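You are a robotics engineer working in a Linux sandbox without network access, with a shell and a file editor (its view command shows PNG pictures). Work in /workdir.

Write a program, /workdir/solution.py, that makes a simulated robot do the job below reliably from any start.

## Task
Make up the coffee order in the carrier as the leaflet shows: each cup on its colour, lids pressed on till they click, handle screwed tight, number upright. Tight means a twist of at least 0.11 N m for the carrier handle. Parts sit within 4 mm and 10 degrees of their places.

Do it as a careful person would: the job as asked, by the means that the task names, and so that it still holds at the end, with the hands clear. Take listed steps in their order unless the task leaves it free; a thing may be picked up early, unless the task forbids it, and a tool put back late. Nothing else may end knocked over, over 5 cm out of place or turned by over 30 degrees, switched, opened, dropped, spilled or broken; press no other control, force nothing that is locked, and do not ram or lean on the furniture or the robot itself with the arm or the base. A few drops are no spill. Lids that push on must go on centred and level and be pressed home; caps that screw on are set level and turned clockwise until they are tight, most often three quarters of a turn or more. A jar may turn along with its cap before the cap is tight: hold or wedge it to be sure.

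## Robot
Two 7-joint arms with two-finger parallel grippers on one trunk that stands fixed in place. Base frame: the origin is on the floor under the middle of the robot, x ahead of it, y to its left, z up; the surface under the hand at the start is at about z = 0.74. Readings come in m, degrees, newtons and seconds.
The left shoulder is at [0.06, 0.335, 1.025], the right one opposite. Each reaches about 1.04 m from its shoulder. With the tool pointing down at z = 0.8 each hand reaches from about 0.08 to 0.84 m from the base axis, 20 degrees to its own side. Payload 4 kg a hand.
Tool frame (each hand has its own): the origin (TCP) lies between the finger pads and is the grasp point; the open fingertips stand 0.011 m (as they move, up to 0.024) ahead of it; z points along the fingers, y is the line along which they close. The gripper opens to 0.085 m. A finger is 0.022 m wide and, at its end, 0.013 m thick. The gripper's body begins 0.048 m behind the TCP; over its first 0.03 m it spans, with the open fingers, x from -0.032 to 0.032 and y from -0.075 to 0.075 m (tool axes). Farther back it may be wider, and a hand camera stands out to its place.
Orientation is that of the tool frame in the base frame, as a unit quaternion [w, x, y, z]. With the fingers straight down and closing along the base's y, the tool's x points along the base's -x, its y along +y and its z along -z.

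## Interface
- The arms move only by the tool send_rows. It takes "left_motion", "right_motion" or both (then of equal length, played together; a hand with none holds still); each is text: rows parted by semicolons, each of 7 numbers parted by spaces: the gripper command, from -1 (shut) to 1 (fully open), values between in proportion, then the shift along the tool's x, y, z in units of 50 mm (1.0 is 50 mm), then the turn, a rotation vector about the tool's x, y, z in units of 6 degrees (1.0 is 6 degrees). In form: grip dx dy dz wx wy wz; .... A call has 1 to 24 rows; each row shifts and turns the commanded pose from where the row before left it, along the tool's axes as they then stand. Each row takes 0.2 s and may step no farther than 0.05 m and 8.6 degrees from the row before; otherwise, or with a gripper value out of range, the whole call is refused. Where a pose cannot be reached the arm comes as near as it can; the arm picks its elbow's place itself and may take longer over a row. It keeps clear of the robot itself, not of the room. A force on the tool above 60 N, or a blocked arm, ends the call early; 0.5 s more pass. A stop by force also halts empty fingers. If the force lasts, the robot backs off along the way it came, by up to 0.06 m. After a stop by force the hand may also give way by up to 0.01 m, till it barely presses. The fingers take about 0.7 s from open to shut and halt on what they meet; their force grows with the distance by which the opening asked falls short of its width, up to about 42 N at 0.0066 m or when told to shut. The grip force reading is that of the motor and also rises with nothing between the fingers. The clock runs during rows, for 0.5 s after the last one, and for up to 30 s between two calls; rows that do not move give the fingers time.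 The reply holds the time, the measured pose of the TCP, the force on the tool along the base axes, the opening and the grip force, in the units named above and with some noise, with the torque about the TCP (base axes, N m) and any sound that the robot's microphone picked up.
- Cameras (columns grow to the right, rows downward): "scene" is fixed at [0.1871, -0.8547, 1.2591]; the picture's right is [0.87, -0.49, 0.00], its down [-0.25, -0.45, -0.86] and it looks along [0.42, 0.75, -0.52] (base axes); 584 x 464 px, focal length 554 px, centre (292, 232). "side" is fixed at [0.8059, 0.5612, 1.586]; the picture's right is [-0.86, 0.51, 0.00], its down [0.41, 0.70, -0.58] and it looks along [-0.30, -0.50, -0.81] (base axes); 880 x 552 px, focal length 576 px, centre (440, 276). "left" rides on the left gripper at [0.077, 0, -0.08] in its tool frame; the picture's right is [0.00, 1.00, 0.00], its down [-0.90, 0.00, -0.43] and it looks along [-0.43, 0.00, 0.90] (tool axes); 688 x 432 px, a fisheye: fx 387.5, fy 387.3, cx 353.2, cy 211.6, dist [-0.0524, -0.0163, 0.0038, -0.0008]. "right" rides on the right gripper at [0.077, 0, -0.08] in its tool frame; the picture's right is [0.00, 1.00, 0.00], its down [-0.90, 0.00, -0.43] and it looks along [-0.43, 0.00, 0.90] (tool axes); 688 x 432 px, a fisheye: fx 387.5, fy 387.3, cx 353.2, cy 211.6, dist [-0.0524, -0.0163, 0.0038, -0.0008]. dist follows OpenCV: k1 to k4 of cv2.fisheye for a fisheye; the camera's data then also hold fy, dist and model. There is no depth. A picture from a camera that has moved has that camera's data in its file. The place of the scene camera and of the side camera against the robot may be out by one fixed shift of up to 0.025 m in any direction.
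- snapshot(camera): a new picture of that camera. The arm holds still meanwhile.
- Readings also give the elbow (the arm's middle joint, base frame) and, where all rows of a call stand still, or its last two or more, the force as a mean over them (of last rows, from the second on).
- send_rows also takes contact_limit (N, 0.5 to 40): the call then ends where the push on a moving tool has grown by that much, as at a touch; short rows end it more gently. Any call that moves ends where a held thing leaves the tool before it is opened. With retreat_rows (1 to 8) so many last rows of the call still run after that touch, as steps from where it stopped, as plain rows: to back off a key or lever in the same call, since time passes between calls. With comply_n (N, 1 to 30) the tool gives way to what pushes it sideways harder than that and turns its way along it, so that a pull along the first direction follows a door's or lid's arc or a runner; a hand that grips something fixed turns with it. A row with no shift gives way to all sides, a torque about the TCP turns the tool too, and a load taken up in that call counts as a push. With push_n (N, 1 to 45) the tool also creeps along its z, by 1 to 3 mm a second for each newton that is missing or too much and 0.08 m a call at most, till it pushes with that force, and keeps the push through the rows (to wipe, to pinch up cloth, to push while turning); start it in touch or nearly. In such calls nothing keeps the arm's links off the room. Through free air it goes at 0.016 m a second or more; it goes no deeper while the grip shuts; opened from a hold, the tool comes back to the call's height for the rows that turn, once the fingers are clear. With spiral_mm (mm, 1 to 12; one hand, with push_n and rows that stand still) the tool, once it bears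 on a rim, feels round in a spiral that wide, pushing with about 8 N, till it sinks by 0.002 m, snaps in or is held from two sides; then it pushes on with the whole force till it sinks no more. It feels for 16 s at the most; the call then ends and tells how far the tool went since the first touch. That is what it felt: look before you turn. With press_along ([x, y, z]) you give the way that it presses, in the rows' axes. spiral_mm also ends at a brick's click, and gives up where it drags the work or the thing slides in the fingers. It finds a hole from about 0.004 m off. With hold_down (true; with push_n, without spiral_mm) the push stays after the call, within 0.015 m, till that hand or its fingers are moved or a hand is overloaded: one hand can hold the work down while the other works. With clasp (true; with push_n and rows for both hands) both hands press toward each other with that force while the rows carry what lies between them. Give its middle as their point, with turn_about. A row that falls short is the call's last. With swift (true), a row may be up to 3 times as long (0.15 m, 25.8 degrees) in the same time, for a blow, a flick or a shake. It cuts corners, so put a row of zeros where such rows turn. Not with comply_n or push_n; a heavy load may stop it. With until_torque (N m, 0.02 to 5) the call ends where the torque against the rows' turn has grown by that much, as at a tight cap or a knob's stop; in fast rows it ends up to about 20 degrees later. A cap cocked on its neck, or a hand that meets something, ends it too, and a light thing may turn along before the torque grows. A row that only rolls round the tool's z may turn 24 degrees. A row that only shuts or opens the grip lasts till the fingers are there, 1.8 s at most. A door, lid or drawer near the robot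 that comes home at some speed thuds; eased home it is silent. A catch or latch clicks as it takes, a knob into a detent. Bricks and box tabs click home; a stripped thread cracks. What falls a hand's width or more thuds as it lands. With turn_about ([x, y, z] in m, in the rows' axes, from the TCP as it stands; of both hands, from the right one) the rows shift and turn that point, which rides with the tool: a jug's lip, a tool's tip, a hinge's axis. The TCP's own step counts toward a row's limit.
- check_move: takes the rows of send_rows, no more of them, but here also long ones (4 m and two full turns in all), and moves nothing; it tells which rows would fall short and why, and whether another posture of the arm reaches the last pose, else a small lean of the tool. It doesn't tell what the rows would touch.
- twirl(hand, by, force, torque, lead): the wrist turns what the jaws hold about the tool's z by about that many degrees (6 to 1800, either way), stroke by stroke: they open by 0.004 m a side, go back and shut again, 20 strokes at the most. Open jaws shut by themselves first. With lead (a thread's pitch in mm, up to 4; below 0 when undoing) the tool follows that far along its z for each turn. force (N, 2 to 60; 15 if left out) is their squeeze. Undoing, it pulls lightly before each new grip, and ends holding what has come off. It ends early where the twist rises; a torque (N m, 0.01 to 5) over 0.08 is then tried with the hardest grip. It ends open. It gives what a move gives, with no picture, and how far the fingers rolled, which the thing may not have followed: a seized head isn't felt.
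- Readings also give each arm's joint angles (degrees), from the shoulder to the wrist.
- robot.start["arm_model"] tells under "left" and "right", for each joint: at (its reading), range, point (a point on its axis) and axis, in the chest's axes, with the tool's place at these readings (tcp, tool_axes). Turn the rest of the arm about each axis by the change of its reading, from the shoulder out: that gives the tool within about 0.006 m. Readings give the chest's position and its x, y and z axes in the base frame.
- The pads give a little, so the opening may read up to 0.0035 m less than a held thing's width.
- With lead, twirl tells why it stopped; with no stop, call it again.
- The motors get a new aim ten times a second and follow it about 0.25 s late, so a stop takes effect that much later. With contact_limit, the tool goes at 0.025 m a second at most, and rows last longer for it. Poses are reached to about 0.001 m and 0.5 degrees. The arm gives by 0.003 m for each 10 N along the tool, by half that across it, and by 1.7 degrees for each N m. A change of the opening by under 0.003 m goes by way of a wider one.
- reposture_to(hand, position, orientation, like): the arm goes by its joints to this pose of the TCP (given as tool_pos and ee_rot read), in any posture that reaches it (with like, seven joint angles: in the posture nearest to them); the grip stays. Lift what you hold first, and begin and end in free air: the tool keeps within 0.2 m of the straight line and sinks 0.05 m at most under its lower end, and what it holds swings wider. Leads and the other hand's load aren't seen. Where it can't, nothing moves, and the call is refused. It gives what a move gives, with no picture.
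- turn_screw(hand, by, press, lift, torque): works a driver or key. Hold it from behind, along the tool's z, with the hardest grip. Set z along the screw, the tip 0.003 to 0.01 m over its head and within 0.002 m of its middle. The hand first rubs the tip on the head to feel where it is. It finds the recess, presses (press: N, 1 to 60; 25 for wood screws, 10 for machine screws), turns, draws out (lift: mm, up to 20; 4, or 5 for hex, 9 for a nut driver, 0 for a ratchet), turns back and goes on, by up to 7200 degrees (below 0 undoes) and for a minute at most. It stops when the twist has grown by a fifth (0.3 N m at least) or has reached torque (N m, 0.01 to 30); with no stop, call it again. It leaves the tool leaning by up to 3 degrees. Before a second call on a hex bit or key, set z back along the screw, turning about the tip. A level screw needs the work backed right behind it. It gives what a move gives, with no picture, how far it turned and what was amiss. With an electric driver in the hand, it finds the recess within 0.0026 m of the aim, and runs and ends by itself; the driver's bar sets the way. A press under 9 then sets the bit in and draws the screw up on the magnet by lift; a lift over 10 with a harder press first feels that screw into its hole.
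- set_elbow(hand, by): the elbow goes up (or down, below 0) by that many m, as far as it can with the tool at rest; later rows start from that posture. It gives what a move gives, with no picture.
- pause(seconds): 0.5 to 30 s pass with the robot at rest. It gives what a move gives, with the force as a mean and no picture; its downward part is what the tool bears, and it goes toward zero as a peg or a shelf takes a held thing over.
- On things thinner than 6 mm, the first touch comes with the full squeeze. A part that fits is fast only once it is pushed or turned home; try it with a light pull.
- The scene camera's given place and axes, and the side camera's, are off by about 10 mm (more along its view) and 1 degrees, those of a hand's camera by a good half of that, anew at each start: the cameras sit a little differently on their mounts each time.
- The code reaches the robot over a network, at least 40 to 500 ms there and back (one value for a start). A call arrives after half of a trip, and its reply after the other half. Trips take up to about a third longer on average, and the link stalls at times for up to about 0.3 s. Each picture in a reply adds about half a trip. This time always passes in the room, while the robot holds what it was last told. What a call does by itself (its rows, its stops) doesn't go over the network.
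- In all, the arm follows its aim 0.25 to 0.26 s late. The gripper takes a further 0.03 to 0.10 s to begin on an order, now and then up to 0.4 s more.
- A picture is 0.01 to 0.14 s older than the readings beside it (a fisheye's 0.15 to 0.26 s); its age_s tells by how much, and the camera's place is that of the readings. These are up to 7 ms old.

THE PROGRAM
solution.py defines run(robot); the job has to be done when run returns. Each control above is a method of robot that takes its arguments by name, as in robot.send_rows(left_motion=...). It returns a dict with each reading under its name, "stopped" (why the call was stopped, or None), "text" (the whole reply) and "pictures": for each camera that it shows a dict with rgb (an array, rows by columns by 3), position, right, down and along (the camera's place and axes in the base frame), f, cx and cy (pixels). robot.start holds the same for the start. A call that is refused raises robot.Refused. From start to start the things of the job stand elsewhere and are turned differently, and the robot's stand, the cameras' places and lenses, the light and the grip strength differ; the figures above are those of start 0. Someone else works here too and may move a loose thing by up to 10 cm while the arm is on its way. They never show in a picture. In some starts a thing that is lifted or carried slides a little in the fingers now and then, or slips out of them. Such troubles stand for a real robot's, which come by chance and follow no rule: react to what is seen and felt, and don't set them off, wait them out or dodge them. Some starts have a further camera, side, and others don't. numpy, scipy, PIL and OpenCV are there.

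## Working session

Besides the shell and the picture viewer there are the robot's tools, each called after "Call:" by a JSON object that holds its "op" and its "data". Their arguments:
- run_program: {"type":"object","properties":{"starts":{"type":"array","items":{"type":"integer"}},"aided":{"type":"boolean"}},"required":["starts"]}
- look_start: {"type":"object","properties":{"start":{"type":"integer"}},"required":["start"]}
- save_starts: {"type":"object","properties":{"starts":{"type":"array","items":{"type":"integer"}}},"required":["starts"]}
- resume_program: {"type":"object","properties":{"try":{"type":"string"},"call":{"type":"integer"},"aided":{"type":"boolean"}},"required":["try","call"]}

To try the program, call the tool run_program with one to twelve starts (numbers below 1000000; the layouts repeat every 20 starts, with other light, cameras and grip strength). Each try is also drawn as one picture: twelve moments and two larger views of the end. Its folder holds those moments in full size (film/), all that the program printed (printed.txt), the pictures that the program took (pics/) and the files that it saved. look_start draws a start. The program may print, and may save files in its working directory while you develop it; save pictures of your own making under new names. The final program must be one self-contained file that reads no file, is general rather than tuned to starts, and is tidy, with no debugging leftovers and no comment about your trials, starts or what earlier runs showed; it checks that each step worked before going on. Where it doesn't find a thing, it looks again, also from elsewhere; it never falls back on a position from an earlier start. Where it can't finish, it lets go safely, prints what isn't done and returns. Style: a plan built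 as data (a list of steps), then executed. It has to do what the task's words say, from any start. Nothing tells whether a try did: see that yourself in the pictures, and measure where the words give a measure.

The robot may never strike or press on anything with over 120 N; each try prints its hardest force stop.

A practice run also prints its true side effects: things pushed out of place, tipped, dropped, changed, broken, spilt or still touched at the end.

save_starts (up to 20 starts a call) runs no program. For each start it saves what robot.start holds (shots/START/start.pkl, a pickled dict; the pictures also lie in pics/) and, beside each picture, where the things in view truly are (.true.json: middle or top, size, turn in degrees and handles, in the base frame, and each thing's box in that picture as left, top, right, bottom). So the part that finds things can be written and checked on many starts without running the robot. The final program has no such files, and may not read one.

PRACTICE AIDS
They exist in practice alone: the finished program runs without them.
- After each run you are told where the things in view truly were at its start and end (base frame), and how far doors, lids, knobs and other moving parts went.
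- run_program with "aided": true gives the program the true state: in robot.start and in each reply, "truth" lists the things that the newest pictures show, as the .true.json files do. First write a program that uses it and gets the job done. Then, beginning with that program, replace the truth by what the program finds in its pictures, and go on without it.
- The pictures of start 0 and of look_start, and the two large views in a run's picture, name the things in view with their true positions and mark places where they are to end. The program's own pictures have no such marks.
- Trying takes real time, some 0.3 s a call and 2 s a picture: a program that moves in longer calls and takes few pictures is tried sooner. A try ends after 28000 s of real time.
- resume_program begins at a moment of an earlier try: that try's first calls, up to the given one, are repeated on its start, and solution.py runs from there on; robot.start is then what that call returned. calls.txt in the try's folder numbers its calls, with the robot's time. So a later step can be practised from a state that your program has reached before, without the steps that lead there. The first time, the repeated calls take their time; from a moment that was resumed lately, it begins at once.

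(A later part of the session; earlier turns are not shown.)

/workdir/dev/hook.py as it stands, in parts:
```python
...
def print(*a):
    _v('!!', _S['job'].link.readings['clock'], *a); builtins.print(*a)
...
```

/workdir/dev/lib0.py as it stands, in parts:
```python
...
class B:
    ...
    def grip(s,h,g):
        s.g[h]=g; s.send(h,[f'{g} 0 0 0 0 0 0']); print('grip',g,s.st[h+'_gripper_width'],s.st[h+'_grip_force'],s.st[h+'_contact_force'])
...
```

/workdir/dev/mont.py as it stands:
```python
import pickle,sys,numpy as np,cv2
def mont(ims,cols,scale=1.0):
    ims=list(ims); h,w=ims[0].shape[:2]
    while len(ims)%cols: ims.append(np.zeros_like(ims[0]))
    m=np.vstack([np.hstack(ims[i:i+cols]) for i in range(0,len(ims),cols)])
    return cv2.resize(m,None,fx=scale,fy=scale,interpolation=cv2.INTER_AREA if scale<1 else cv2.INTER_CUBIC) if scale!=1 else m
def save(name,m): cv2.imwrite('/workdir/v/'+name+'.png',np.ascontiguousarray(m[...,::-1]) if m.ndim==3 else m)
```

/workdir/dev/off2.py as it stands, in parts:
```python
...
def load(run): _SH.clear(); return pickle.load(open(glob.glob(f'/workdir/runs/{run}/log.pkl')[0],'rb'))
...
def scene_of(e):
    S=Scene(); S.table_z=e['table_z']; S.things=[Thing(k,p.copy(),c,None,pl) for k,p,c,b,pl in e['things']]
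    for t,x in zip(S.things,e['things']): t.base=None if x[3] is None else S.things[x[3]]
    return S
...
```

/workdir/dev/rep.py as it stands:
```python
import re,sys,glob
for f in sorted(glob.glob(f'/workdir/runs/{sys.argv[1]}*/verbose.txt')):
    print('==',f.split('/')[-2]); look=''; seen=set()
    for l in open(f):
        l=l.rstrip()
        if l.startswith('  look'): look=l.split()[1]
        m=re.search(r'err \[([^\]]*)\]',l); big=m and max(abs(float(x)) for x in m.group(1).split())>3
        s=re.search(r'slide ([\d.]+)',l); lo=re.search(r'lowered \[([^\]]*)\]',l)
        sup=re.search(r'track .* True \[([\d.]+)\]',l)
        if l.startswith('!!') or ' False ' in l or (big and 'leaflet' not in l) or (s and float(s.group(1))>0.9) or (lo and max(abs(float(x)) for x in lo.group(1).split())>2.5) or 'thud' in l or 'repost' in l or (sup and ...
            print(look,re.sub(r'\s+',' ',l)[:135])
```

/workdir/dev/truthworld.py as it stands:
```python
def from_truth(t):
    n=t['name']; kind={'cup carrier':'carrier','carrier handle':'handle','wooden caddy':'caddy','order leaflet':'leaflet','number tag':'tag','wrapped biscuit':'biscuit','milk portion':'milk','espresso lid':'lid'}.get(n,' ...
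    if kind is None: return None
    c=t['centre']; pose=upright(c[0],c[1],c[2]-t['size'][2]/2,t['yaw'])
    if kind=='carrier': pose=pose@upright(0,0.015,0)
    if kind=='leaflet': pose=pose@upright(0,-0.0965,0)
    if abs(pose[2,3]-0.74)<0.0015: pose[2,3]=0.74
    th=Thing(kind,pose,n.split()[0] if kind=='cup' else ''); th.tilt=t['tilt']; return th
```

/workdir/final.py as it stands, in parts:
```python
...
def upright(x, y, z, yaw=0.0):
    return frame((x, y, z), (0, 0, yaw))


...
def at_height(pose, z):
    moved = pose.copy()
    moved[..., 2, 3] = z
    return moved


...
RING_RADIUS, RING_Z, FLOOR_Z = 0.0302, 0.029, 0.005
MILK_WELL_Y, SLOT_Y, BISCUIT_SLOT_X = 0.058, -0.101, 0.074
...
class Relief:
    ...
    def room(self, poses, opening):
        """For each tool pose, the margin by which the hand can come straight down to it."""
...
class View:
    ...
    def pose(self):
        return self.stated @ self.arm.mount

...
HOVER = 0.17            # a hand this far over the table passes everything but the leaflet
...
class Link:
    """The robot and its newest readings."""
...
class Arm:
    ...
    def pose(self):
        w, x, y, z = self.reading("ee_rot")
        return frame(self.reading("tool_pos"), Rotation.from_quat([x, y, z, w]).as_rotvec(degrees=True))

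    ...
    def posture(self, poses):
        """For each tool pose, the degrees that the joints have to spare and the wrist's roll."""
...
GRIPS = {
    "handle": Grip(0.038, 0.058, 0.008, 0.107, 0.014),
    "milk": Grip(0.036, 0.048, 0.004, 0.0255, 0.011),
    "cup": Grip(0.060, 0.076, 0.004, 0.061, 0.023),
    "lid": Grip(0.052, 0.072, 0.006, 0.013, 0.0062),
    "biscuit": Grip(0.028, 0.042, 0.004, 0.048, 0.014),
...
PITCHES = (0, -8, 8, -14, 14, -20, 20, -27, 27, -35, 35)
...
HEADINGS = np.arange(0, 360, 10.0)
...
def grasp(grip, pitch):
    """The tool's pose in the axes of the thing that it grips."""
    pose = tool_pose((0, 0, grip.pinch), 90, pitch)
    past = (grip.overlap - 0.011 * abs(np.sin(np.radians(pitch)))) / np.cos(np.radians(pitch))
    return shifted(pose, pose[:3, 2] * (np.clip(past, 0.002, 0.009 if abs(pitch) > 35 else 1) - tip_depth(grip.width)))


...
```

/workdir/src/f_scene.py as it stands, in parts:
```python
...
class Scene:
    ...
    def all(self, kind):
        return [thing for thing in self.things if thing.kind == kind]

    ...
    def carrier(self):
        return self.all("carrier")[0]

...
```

Call:
{"op": "run_program", "data": {"starts": [120,121,122,123,124,125,126,127], "aided": true}}

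```text
start 120: the program ran to its end; ended at 809 s after 459 calls; force stops 0; side effects: none; picture: runs/025_start120/film.png
truly, at the start (base frame, m): cup carrier middle [0.506, -0.026, 0.754], turned 103.0 degrees; red espresso cup middle [0.428, 0.201, 0.771], turned -167.0 degrees; green espresso cup middle [0.576, 0.294, 0.771], turned -146.0 degrees; blue espresso cup middle [0.458, 0.308, 0.771], turned -167.0 degrees; yellow espresso cup middle [0.723, 0.374, 0.771], turned -81.0 degrees; milk portion middle [0.508, 0.207, 0.753], turned -25.0 degrees; wrapped biscuit middle [0.685, -0.218, 0.784], turned -90.0 degrees; milk portion middle [0.854, 0.284, 0.753], turned -169.0 degrees; wrapped biscuit middle [0.685, -0.283, 0.784], turned -90.0 degrees; number tag middle [0.685, -0.146, 0.784], turned -90.0 degrees; espresso lid middle [0.445, -0.465, 0.748], turned 127.0 degrees; espresso lid middle [0.741, -0.444, 0.748], turned 50.0 degrees; espresso lid middle [0.439, -0.279, 0.748], turned 72.0 degrees; espresso lid middle [0.616, -0.409, 0.748], turned -145.0 degrees; carrier handle middle [0.513, -0.255, 0.797], turned 66.0 degrees; wooden caddy middle [0.685, -0.188, 0.755], turned -90.0 degrees
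truly, at the end (base frame, m): cup carrier middle [0.507, -0.02, 0.754], turned 103.0 degrees; red espresso cup middle [0.467, -0.107, 0.776], turned 137.0 degrees; green espresso cup middle [0.432, 0.038, 0.776], turned 97.0 degrees; blue espresso cup middle [0.552, -0.085, 0.776], turned -173.0 degrees; yellow espresso cup middle [0.518, 0.057, 0.776], turned -77.0 degrees; milk portion middle [0.549, -0.011, 0.758], turned -61.0 degrees; wrapped biscuit middle [0.609, -0.072, 0.775], turned 103.0 degrees; milk portion middle [0.436, -0.038, 0.758], turned 155.0 degrees; wrapped biscuit middle [0.572, 0.071, 0.775], turned 103.0 degrees; number tag middle [0.59, -0.001, 0.775], turned 103.0 degrees; espresso lid middle [0.467, -0.107, 0.81], turned -139.0 degrees; espresso lid middle [0.432, 0.038, 0.81], turned 103.0 degrees; espresso lid middle [0.552, -0.085, 0.81], turned 126.0 degrees; espresso lid middle [0.518, 0.057, 0.81], turned -62.0 degrees; carrier handle middle [0.492, -0.024, 0.809], turned 97.0 degrees
The order is made up.

start 121: the program ran to its end; ended at 399 s after 203 calls; force stops 0; side effects: none; picture: runs/025_start121/film.png
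truly, at the start (base frame, m): cup carrier middle [0.599, -0.07, 0.754], turned -90.0 degrees; red espresso cup middle [0.774, -0.06, 0.771], turned 60.0 degrees; green espresso cup middle [0.53, 0.102, 0.771], turned 179.0 degrees; blue espresso cup middle [0.607, 0.251, 0.771], turned 130.0 degrees; yellow espresso cup middle [0.824, 0.334, 0.771], turned -82.0 degrees; milk portion middle [0.727, 0.106, 0.753], turned -20.0 degrees; wrapped biscuit middle [0.758, -0.347, 0.784], turned -90.0 degrees; milk portion middle [0.798, 0.06, 0.753], turned 103.0 degrees; wrapped biscuit middle [0.758, -0.412, 0.784], turned -90.0 degrees; number tag middle [0.758, -0.275, 0.784], turned -90.0 degrees; espresso lid middle [0.467, -0.246, 0.748], turned 108.0 degrees; espresso lid middle [0.669, -0.434, 0.748], turned -17.0 degrees; espresso lid middle [0.593, -0.323, 0.748], turned -84.0 degrees; espresso lid middle [0.485, -0.358, 0.748], turned 28.0 degrees; carrier handle middle [0.648, -0.237, 0.797], turned -111.0 degrees; wooden caddy middle [0.758, -0.317, 0.755], turned -90.0 degrees
truly, at the end (base frame, m): cup carrier middle [0.605, -0.062, 0.754], turned -89.0 degrees; red espresso cup middle [0.774, -0.06, 0.771], turned 60.0 degrees; green espresso cup middle [0.53, 0.102, 0.771], turned 179.0 degrees; blue espresso cup middle [0.607, 0.251, 0.771], turned 130.0 degrees; yellow espresso cup middle [0.824, 0.334, 0.771], turned -82.0 degrees; milk portion middle [0.727, 0.106, 0.753], turned -20.0 degrees; wrapped biscuit middle [0.758, -0.347, 0.784], turned -90.0 degrees; milk portion middle [0.562, -0.063, 0.758], turned 106.0 degrees; wrapped biscuit middle [0.758, -0.412, 0.784], turned -90.0 degrees; number tag middle [0.758, -0.275, 0.784], turned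 -90.0 degrees; espresso lid middle [0.467, -0.246, 0.748], turned 108.0 degrees; espresso lid middle [0.669, -0.434, 0.748], turned -17.0 degrees; espresso lid middle [0.593, -0.323, 0.748], turned -84.0 degrees; espresso lid middle [0.485, -0.358, 0.748], turned 28.0 degrees; carrier handle middle [0.62, -0.062, 0.809], turned -90.0 degrees; hazelnut syrup bottle middle [0.6, 0.8, 0.812], turned -90.0 degrees
put in the milk portions: no hand can bring a milk to its place
put in the milk portions: no hand can bring a milk to its place
put in the milk portions: no hand can bring a milk to its place
put in the milk portions: no hand can bring a milk to its place
put in the milk portions: no hand can bring a milk to its place
put in the milk portions: no hand can bring a milk to its place
put in the milk portions: no hand can bring a milk to its place
put in the milk portions: no hand can bring a milk to its place
Not done: put in the milk portions; put each cup on its colour; press the lids on; put in the biscuits; put in the number tag; check the finished order.

start 122: the program ran to its end; ended at 892 s after 478 calls; force stops 0; side effects: none; picture: runs/025_start122/film.png
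truly, at the start (base frame, m): cup carrier middle [0.576, 0.034, 0.754], turned -81.0 degrees; red espresso cup middle [0.383, 0.04, 0.771], turned 92.0 degrees; green espresso cup middle [0.585, 0.332, 0.771], turned 12.0 degrees; blue espresso cup middle [0.394, 0.136, 0.771], turned 62.0 degrees; yellow espresso cup middle [0.438, 0.305, 0.771], turned 35.0 degrees; milk portion middle [0.664, 0.223, 0.753], turned -48.0 degrees; wrapped biscuit middle [0.65, -0.381, 0.786], turned -98.0 degrees; milk portion middle [0.408, 0.397, 0.753], turned 76.0 degrees; wrapped biscuit middle [0.639, -0.443, 0.784], turned -97.0 degrees; number tag middle [0.656, -0.305, 0.784], turned -97.0 degrees; espresso lid middle [0.46, -0.162, 0.748], turned -52.0 degrees; espresso lid middle [0.399, -0.435, 0.748], turned 62.0 degrees; espresso lid middle [0.511, -0.506, 0.748], turned 156.0 degrees; espresso lid middle [0.518, -0.383, 0.748], turned 71.0 degrees; carrier handle middle [0.602, -0.361, 0.77], turned 50.0 degrees; wooden caddy middle [0.65, -0.348, 0.755], turned -97.0 degrees
truly, at the end (base frame, m): cup carrier middle [0.581, 0.034, 0.754], turned -81.0 degrees; red espresso cup middle [0.628, 0.116, 0.776], turned 151.0 degrees; green espresso cup middle [0.649, -0.029, 0.776], turned 11.0 degrees; blue espresso cup middle [0.54, 0.103, 0.776], turned 100.0 degrees; yellow espresso cup middle [0.563, -0.044, 0.776], turned 3.0 degrees; milk portion middle [0.539, 0.029, 0.758], turned -80.0 degrees; wrapped biscuit middle [0.485, 0.095, 0.775], turned -81.0 degrees; milk portion middle [0.654, 0.046, 0.758], turned 55.0 degrees; wrapped biscuit middle [0.508, -0.052, 0.775], turned -81.0 degrees; number tag middle [0.493, 0.022, 0.775], turned -81.0 degrees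; espresso lid middle [0.628, 0.116, 0.81], turned -24.0 degrees; espresso lid middle [0.563, -0.044, 0.81], turned 81.0 degrees; espresso lid middle [0.54, 0.103, 0.81], turned -104.0 degrees; espresso lid middle [0.649, -0.029, 0.81], turned 151.0 degrees; carrier handle middle [0.596, 0.037, 0.809], turned 130.0 degrees; hazelnut syrup bottle middle [0.5, 0.8, 0.812], turned -90.0 degrees
The order is made up.

start 123: the program ran to its end; ended at 843 s after 458 calls; force stops 0; side effects: none; picture: runs/025_start123/film.png
truly, at the start (base frame, m): cup carrier middle [0.549, -0.12, 0.754], turned -90.0 degrees; red espresso cup middle [0.518, 0.312, 0.771], turned -68.0 degrees; green espresso cup middle [0.613, 0.318, 0.771], turned -15.0 degrees; blue espresso cup middle [0.662, 0.13, 0.771], turned 87.0 degrees; yellow espresso cup middle [0.751, -0.192, 0.771], turned -109.0 degrees; milk portion middle [0.784, 0.241, 0.753], turned 3.0 degrees; wrapped biscuit middle [0.672, -0.415, 0.784], turned -91.0 degrees; milk portion middle [0.514, 0.054, 0.753], turned 106.0 degrees; wrapped biscuit middle [0.671, -0.48, 0.784], turned -91.0 degrees; number tag middle [0.673, -0.343, 0.784], turned -91.0 degrees; espresso lid middle [0.423, -0.3, 0.748], turned -56.0 degrees; espresso lid middle [0.512, -0.454, 0.748], turned 94.0 degrees; espresso lid middle [0.828, -0.416, 0.748], turned 40.0 degrees; espresso lid middle [0.549, -0.575, 0.748], turned -169.0 degrees; carrier handle middle [0.525, -0.367, 0.797], turned -41.0 degrees; wooden caddy middle [0.673, -0.385, 0.755], turned -91.0 degrees
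truly, at the end (base frame, m): cup carrier middle [0.549, -0.121, 0.754], turned -90.0 degrees; red espresso cup middle [0.608, -0.048, 0.776], turned -59.0 degrees; green espresso cup middle [0.606, -0.196, 0.776], turned -46.0 degrees; blue espresso cup middle [0.519, -0.048, 0.776], turned 65.0 degrees; yellow espresso cup middle [0.519, -0.196, 0.776], turned -149.0 degrees; milk portion middle [0.505, -0.121, 0.758], turned -48.0 degrees; wrapped biscuit middle [0.464, -0.047, 0.775], turned -90.0 degrees; milk portion middle [0.621, -0.121, 0.758], turned 86.0 degrees; wrapped biscuit middle [0.463, -0.196, 0.775], turned -90.0 degrees; number tag middle [0.463, -0.12, 0.775], turned -91.0 degrees; espresso lid middle [0.606, -0.196, 0.81], turned -6.0 degrees; espresso lid middle [0.519, -0.048, 0.81], turned -176.0 degrees; espresso lid middle [0.519, -0.196, 0.81], turned 59.0 degrees; espresso lid middle [0.608, -0.048, 0.81], turned -79.0 degrees; carrier handle middle [0.564, -0.121, 0.809], turned -4.0 degrees; hazelnut syrup bottle middle [0.55, 0.75, 0.812], turned -90.0 degrees
The order is made up.

start 124: the program ran to its end; ended at 894 s after 471 calls; force stops 0; side effects: none; picture: runs/025_start124/film.png
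truly, at the start (base frame, m): cup carrier middle [0.372, 0.12, 0.754], turned -90.0 degrees; red espresso cup middle [0.308, 0.353, 0.771], turned 36.0 degrees; green espresso cup middle [0.594, 0.363, 0.771], turned 141.0 degrees; blue espresso cup middle [0.413, 0.333, 0.771], turned -15.0 degrees; yellow espresso cup middle [0.332, 0.537, 0.771], turned -171.0 degrees; milk portion middle [0.717, 0.335, 0.753], turned 132.0 degrees; wrapped biscuit middle [0.606, -0.091, 0.784], turned -90.0 degrees; milk portion middle [0.581, 0.278, 0.753], turned 142.0 degrees; wrapped biscuit middle [0.607, -0.156, 0.784], turned -90.0 degrees; number tag middle [0.606, -0.019, 0.784], turned -90.0 degrees; espresso lid middle [0.354, -0.059, 0.748], turned 168.0 degrees; espresso lid middle [0.247, -0.209, 0.748], turned 50.0 degrees; espresso lid middle [0.504, -0.33, 0.748], turned -29.0 degrees; espresso lid middle [0.456, -0.189, 0.748], turned -4.0 degrees; carrier handle middle [0.59, 0.188, 0.797], turned -156.0 degrees; wooden caddy middle [0.606, -0.061, 0.755], turned -90.0 degrees
truly, at the end (base frame, m): cup carrier middle [0.373, 0.121, 0.754], turned -90.0 degrees; red espresso cup middle [0.431, 0.195, 0.776], turned 46.0 degrees; green espresso cup middle [0.432, 0.048, 0.776], turned 95.0 degrees; blue espresso cup middle [0.344, 0.195, 0.776], turned -35.0 degrees; yellow espresso cup middle [0.344, 0.046, 0.776], turned 70.0 degrees; milk portion middle [0.446, 0.121, 0.758], turned 103.0 degrees; wrapped biscuit middle [0.288, 0.195, 0.775], turned -89.0 degrees; milk portion middle [0.33, 0.121, 0.758], turned 112.0 degrees; wrapped biscuit middle [0.288, 0.048, 0.775], turned -90.0 degrees; number tag middle [0.287, 0.121, 0.775], turned -89.0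 degrees; espresso lid middle [0.344, 0.195, 0.81], turned -142.0 degrees; espresso lid middle [0.432, 0.048, 0.81], turned 110.0 degrees; espresso lid middle [0.344, 0.046, 0.81], turned 62.0 degrees; espresso lid middle [0.431, 0.195, 0.81], turned 78.0 degrees; carrier handle middle [0.388, 0.121, 0.809], turned -179.0 degrees
The order is made up.

start 125: the program ran to its end; ended at 804 s after 448 calls; force stops 0; side effects: none; picture: runs/025_start125/film.png
truly, at the start (base frame, m): cup carrier middle [0.549, -0.02, 0.754], turned -90.0 degrees; red espresso cup middle [0.561, 0.186, 0.771], turned -44.0 degrees; green espresso cup middle [0.583, 0.45, 0.771], turned 122.0 degrees; blue espresso cup middle [0.705, 0.394, 0.771], turned -61.0 degrees; yellow espresso cup middle [0.594, 0.287, 0.771], turned -125.0 degrees; milk portion middle [0.647, 0.142, 0.753], turned -46.0 degrees; wrapped biscuit middle [0.708, -0.234, 0.784], turned -102.0 degrees; milk portion middle [0.706, 0.227, 0.753], turned -138.0 degrees; wrapped biscuit middle [0.694, -0.297, 0.784], turned -102.0 degrees; number tag middle [0.723, -0.163, 0.784], turned -102.0 degrees; espresso lid middle [0.467, -0.215, 0.748], turned 80.0 degrees; espresso lid middle [0.479, -0.325, 0.748], turned -163.0 degrees; espresso lid middle [0.595, -0.234, 0.748], turned 162.0 degrees; espresso lid middle [0.62, -0.404, 0.748], turned -23.0 degrees; carrier handle middle [0.733, 0.056, 0.797], turned 36.0 degrees
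truly, at the end (base frame, m): cup carrier middle [0.554, -0.022, 0.754], turned -90.0 degrees; red espresso cup middle [0.612, 0.053, 0.776], turned -15.0 degrees; green espresso cup middle [0.613, -0.095, 0.776], turned 72.0 degrees; blue espresso cup middle [0.525, 0.053, 0.776], turned -133.0 degrees; yellow espresso cup middle [0.525, -0.095, 0.776], turned -126.0 degrees; milk portion middle [0.626, -0.021, 0.758], turned -136.0 degrees; wrapped biscuit middle [0.468, 0.051, 0.775], turned -90.0 degrees; milk portion middle [0.511, -0.021, 0.758], turned 163.0 degrees; wrapped biscuit middle [0.469, -0.097, 0.775], turned -90.0 degrees; number tag middle [0.467, -0.022, 0.775], turned -90.0 degrees; espresso lid middle [0.613, -0.095, 0.81], turned 130.0 degrees; espresso lid middle [0.525, -0.095, 0.81], turned -93.0 degrees; espresso lid middle [0.612, 0.053, 0.81], turned -137.0 degrees; espresso lid middle [0.525, 0.053, 0.81], turned 57.0 degrees; carrier handle middle [0.569, -0.022, 0.809], turned 26.0 degrees
The order is made up.

start 126: the program ran to its end; ended at 599 s after 321 calls; force stops 0; side effects: none; picture: runs/025_start126/film.png
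truly, at the start (base frame, m): cup carrier middle [0.563, 0.125, 0.754], turned -85.0 degrees; red espresso cup middle [0.372, 0.314, 0.771], turned 9.0 degrees; green espresso cup middle [0.572, 0.343, 0.771], turned 171.0 degrees; blue espresso cup middle [0.465, 0.413, 0.771], turned 155.0 degrees; yellow espresso cup middle [0.468, 0.314, 0.771], turned -38.0 degrees; milk portion middle [0.367, 0.132, 0.753], turned -84.0 degrees; wrapped biscuit middle [0.625, -0.184, 0.784], turned -88.0 degrees; milk portion middle [0.665, 0.42, 0.753], turned 36.0 degrees; wrapped biscuit middle [0.627, -0.249, 0.784], turned -88.0 degrees; number tag middle [0.622, -0.112, 0.784], turned -88.0 degrees; espresso lid middle [0.39, -0.056, 0.748], turned 155.0 degrees; espresso lid middle [0.377, -0.245, 0.748], turned -87.0 degrees; espresso lid middle [0.765, -0.255, 0.748], turned -161.0 degrees; espresso lid middle [0.489, -0.251, 0.748], turned 133.0 degrees; carrier handle middle [0.699, -0.107, 0.797], turned 106.0 degrees; wooden caddy middle [0.624, -0.154, 0.755], turned -88.0 degrees
truly, at the end (base frame, m): cup carrier middle [0.565, 0.121, 0.754], turned -86.0 degrees; red espresso cup middle [0.372, 0.314, 0.771], turned 9.0 degrees; green espresso cup middle [0.572, 0.343, 0.771], turned 171.0 degrees; blue espresso cup middle [0.465, 0.413, 0.771], turned 155.0 degrees; yellow espresso cup middle [0.468, 0.314, 0.771], turned -38.0 degrees; milk portion middle [0.429, 0.084, 0.753], turned 74.0 degrees; wrapped biscuit middle [0.625, -0.184, 0.784], turned -88.0 degrees; milk portion middle [0.522, 0.119, 0.758], turned 10.0 degrees; wrapped biscuit middle [0.627, -0.249, 0.784], turned -88.0 degrees; number tag middle [0.622, -0.112, 0.784], turned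 -88.0 degrees; espresso lid middle [0.39, -0.056, 0.748], turned 155.0 degrees; espresso lid middle [0.377, -0.245, 0.748], turned -87.0 degrees; espresso lid middle [0.765, -0.255, 0.748], turned -161.0 degrees; espresso lid middle [0.489, -0.251, 0.748], turned 133.0 degrees; carrier handle middle [0.58, 0.122, 0.809], turned 136.0 degrees
put in the milk portions: the left hand did not arrive: stopped in row 14 (left hand): the held thing left the tool; the commanded pose is now the measured one
put in the milk portions: there is no room for the fingers round the milk
put in the milk portions: there is no room for the fingers round the milk
put in the milk portions: the fingers did not close on the milk
put in the milk portions: there is no room for the fingers round the milk
put in the milk portions: there is no room for the fingers round the milk
put in the milk portions: there is no room for the fingers round the milk
put in the milk portions: there is no room for the fingers round the milk
Not done: put in the milk portions; put each cup on its colour; press the lids on; put in the biscuits; put in the number tag; check the finished order.

start 127: the program ran to its end; ended at 784 s after 424 calls; force stops 0; side effects: none; picture: runs/025_start127/film.png
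truly, at the start (base frame, m): cup carrier middle [0.474, -0.082, 0.754], turned 81.0 degrees; red espresso cup middle [0.398, 0.176, 0.771], turned -66.0 degrees; green espresso cup middle [0.411, 0.348, 0.771], turned -33.0 degrees; blue espresso cup middle [0.658, 0.187, 0.771], turned -53.0 degrees; yellow espresso cup middle [0.673, 0.028, 0.771], turned 18.0 degrees; milk portion middle [0.548, 0.23, 0.753], turned -174.0 degrees; wrapped biscuit middle [0.649, -0.413, 0.784], turned -93.0 degrees; milk portion middle [0.76, 0.253, 0.753], turned -151.0 degrees; wrapped biscuit middle [0.645, -0.478, 0.784], turned -93.0 degrees; number tag middle [0.653, -0.342, 0.784], turned -93.0 degrees; espresso lid middle [0.511, -0.53, 0.748], turned -63.0 degrees; espresso lid middle [0.39, -0.545, 0.748], turned 94.0 degrees; espresso lid middle [0.667, -0.076, 0.748], turned 126.0 degrees; espresso lid middle [0.556, -0.346, 0.748], turned 164.0 degrees; carrier handle middle [0.449, -0.424, 0.797], turned 0.0 degrees; wooden caddy middle [0.65, -0.383, 0.755], turned -93.0 degrees
truly, at the end (base frame, m): cup carrier middle [0.479, -0.077, 0.754], turned 81.0 degrees; red espresso cup middle [0.408, -0.141, 0.776], turned -94.0 degrees; green espresso cup middle [0.432, 0.005, 0.776], turned -112.0 degrees; blue espresso cup middle [0.496, -0.154, 0.776], turned -93.0 degrees; yellow espresso cup middle [0.52, -0.009, 0.776], turned 10.0 degrees; milk portion middle [0.521, -0.083, 0.758], turned -173.0 degrees; wrapped biscuit middle [0.574, -0.017, 0.775], turned 81.0 degrees; milk portion middle [0.406, -0.065, 0.758], turned 130.0 degrees; wrapped biscuit middle [0.551, -0.162, 0.775], turned 81.0 degrees; number tag middle [0.563, -0.09, 0.775], turned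 82.0 degrees; espresso lid middle [0.52, -0.009, 0.81], turned 39.0 degrees; espresso lid middle [0.496, -0.154, 0.81], turned -165.0 degrees; espresso lid middle [0.432, 0.005, 0.81], turned 137.0 degrees; espresso lid middle [0.408, -0.141, 0.81], turned -124.0 degrees; carrier handle middle [0.464, -0.075, 0.809], turned 59.0 degrees; hazelnut syrup bottle middle [0.5, 0.75, 0.812], turned -90.0 degrees
The order is made up.
```

```bash
cd /workdir; python dev/rep.py 025 | cut -c1-170
```

```text
== 025_start120
71  track_held lid None ['slide 1.0 x0.7 t0.0', 0.76] by [ 0.3 1.7 -0.7] err [ 0.1 1.1 -1.6] tilt 0.7/0
100 !! 808.5 The order is made up.
== 025_start121
36  track_held milk None ['slide 1.9 x0.3 t0.0', 0.88] by [-0.3 0. -1.9] err [-0.5 0.3 -0.4] tilt 0.1/1
37 !! 388.3 put in the milk portions: no hand can bring a milk to its place
37 !! 388.3 put in the milk portions: no hand can bring a milk to its place
37 !! 388.3 put in the milk portions: no hand can bring a milk to its place
37 !! 388.3 put in the milk portions: no hand can bring a milk to its place
37 !! 388.3 put in the milk portions: no hand can bring a milk to its place
37 !! 388.3 put in the milk portions: no hand can bring a milk to its place
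37 !! 388.3 put in the milk portions: no hand can bring a milk to its place
37 !! 388.3 put in the milk portions: no hand can bring a milk to its place
37 !! 398.4 Not done: put in the milk portions; put each cup on its colour; press the lids on; put in the biscuits; put in the number tag;
== 025_start122
104 !! 891.9 The order is made up.
== 025_start123
100 !! 842.6 The order is made up.
== 025_start124
19  track_held handle None ['slide 1.4 x-0.3 t0.0', 0.79] by [ 0.1 1.1 -1.4] err [0.1 2. 0.4] tilt 0.6/0
19  lowered [-0.3 0.4 6.1] 161.8
46  track_held green cup None ['slide 1.0 x0.3 t0.3', 0.79] by [ 0.1 -0.9 -1. ] err [ 0.3 1.3 -1. ] tilt 0.6/0
66  track_held lid None ['slide 1.7 x-0.0 t0.0', 0.77] by [ 1.1 1.1 -1.7] err [ 0.8 1.2 -0.2] tilt 1.0/0
100 !! 894.1 The order is made up.
== 025_start125
19  track_held handle None ['slide 2.7 x0.0 t0.3', 0.65] by [ 1.2 -0.4 -2.7] err [ 0.6 -0.7 1.1] tilt 1.1/1
36  track_held milk None ['slide 2.7 x0.3 t0.3', 0.89] by [ 0.6 0.2 -2.7] err [-0.1 0. -0.5] tilt 0.1/0
91  track_held biscuit None ['slide 1.3 x-0.0 t0.0', 0.82] by [-1.3 -0.6 -1.3] err [-1.2 -0.6 -0.2] tilt 0.7/1 yaw 0.1
100 !! 803.7 The order is made up.
== 025_start126
19  track_held handle None ['slide 1.2 x-0.3 t0.0', 0.59] by [0.4 0.2 1.2] err [ 0.9 -0.2 1.1] tilt 0.5/0
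40 !! 429.9 put in the milk portions: the left hand did not arrive: stopped in row 14 (left hand): the held thing left the tool; the comma
42  track milk False [0.03] by [0. 0. 0.] err [-61.2 47.8 -0.2] tilt 0.0/180
42  find_again milk False [0.37, 0.12, 0.13, 0.0, 0.05, 0.33, 0.0, 0.32, 0.28, 0.15, 0.17, 0.4, 0.06, 0.1] by [0. 0. 0.] err [-61.2 47.8 -
42  track milk True [0.64] by [-5.9 -3.2 0. ] err [111.2 4. -0.2] tilt 0.0/0
43  track milk True [0.51] by [8.8 6.7 0. ] err [119.5 10.8 -0.2] tilt 0.0/0
44  track milk True [0.59] by [6.2 2.5 0. ] err [125.5 13.1 -0.2] tilt 0.0/0
44 !! 452.3 put in the milk portions: there is no room for the fingers round the milk
46  track milk True [0.58] by [-3. -6.4 0. ] err [122.8 6.8 -0.2] tilt 0.0/0
47  track milk True [0.51] by [-0.2 -2.8 0. ] err [123.1 4.2 -0.2] tilt 0.0/0
48  track milk True [0.63] by [ 1.5 -4.4 0. ] err [124.1 -0.6 -0.2] tilt 0.0/0
48 !! 472.3 put in the milk portions: there is no room for the fingers round the milk
50  track milk True [0.59] by [-1.4 4.3 0. ] err [122.8 3.8 -0.2] tilt 0.0/0
51  track milk True [0.56] by [-9.2 1.4 0. ] err [113.5 4.9 -0.2] tilt 0.0/0
52  track milk True [0.62] by [-1.4 -2.3 0. ] err [112.1 2.8 -0.2] tilt 0.0/0
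52 !! 498.7 put in the milk portions: the fingers did not close on the milk
54  track milk True [0.61] by [7.4 0.6 0. ] err [119.6 3.7 -0.2] tilt 0.0/0
55  track milk True [0.57] by [2.9 8. 0. ] err [122. 11.6 -0.2] tilt 0.0/0
56  track milk True [0.61] by [2.1 3.1 0. ] err [124.4 14.3 -0.2] tilt 0.0/0
56 !! 519.3 put in the milk portions: there is no room for the fingers round the milk
58  track milk True [0.62] by [-2.4 -7.4 0. ] err [121.8 7.1 -0.2] tilt 0.0/0
59  track milk True [0.53] by [0.3 6.6 0. ] err [122.3 13.6 -0.2] tilt 0.0/0
60  track milk True [0.55] by [2.2 3.6 0. ] err [124.4 16.8 -0.2] tilt 0.0/0
60 !! 540.3 put in the milk portions: there is no room for the fingers round the milk
62  track milk True [0.58] by [-2.8 -9.8 0. ] err [121.9 7.8 -0.2] tilt 0.0/0
63  track milk True [0.59] by [-8. -2.2 0. ] err [114.1 5.3 -0.2] tilt 0.0/0
64  track milk True [0.64] by [-0.1 -2.2 0. ] err [114. 3.2 -0.2] tilt 0.0/0
64 !! 562.7 put in the milk portions: there is no room for the fingers round the milk
66  track milk True [0.57] by [8.1 1.2 0. ] err [122.1 4.3 -0.2] tilt 0.0/0
67  track milk True [0.49] by [2.2 7. 0. ] err [123.9 11.3 -0.2] tilt 0.0/0
68  track milk True [0.58] by [3.8 3.1 0. ] err [127.8 14.1 -0.2] tilt 0.0/0
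68 !! 584.5 put in the milk portions: there is no room for the fingers round the milk
68 !! 598.7 Not done: put in the milk portions; put each cup on its colour; press the lids on; put in the biscuits; put in the number tag;
== 025_start127
100 !! 784.0 The order is made up.
```

```bash
cd /workdir && grep -h "^milk\|^handle" runs/025_start121/verbose.txt runs/016_start101/verbose.txt; cat > dev/arms.py <<'E'
def make_arms(n=0,rolls=(0,0)):
    st=pickle.load(open(f'/workdir/shots/{n}/start.pkl','rb'))
    class R: start=st
    link=Link(R); return [Arm(link,s) for s in ('left','right')]
E
cat > dev/t27.py <<'E'
exec(open('/workdir/dev/off2.py').read()); exec(open('/workdir/dev/arms.py').read())
L=load('025_start121'); S=scene_of(L[-1]); arms=make_arms(1)
th=[t for t in S.all('milk') if t.pose[1,3]>0.08][0]; print(th.pose[:3,3],[ (t.name,t.pose[:3,3]) for t in S.things if t.kind in('handle','carrier','leaflet') or t.colour=='red'])
relief=S.relief(th); seat=S.carrier.pose@upright(0,MILK_WELL_Y,FLOOR_Z); grip=GRIPS['milk']; sp=np.array([upright(0,0,0,y) for y in HEADINGS])
for pitch in PITCHES:
    out=[]
    for base in (th.pose,seat):
        P=base@sp@grasp(grip,pitch); room=relief.room(P,grip.opening)
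        out.append((int((room>0).sum()),room.max(),[round(float(np.where(room>0,np.minimum(a.posture(P)[0],a.posture(at_height(P,S.table_z+HOVER))[0]),-99).max())) for a in arms], [round(float(np.where(room>0,a.posture(P)[0],-99).max())) for a in arms]))
    print(pitch,out)
E
python dev/t27.py
```

```text
handle ->  (0, 0, 0.017) right p0 score 6.7 103.7
milk ->  (0, -0.058, 0.005) left p20 score -0.4 353.1
handle ->  (0, 0, 0.017) right p0 score 6.7 118.9
milk ->  (0, -0.058, 0.005) left p20 score -0.4 374.0
milk ->  (0, 0.058, 0.005) right p20 score -2.9 417.6
[0.728 0.107 0.741] [('carrier', array([ 0.62 , -0.061,  0.741])), ('leaflet', array([0.868, 0.039, 0.741])), ('handle', array([ 0.62 , -0.062,  0.753])), ('red cup', array([ 0.774, -0.06 ,  0.741]))]
0 [(36, np.float64(0.026), [1, -283], [20, -218]), (0, np.float64(-1.0), [-99, -99], [-99, -99])]
-8 [(36, np.float64(0.026), [26, -148], [36, -85]), (11, np.float64(0.004), [-89, 12], [-28, 26])]
8 [(36, np.float64(0.026), [30, -148], [40, -85]), (11, np.float64(0.004), [-89, 12], [-28, 26])]
-14 [(36, np.float64(0.026), [36, -50], [42, 2]), (12, np.float64(0.004), [-66, 2], [-4, 19])]
14 [(36, np.float64(0.026), [38, -50], [42, 5]), (12, np.float64(0.004), [-66, 2], [-4, 19])]
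-20 [(36, np.float64(0.026), [41, 11], [42, 21]), (11, np.float64(0.004), [-99, -26], [-65, 11])]
20 [(36, np.float64(0.026), [41, 15], [42, 27]), (11, np.float64(0.004), [-99, -26], [-65, 11])]
-27 [(36, np.float64(0.026), [41, 27], [43, 32]), (12, np.float64(0.004), [-68, -62], [-21, -16])]
27 [(36, np.float64(0.026), [41, 29], [43, 32]), (12, np.float64(0.004), [-68, -62], [-21, -16])]
-35 [(34, np.float64(0.026), [44, 33], [44, 34]), (6, np.float64(0.004), [-99, -99], [-99, -99])]
35 [(36, np.float64(0.026), [44, 33], [44, 34]), (9, np.float64(0.004), [-99, -99], [-99, -99])]
```

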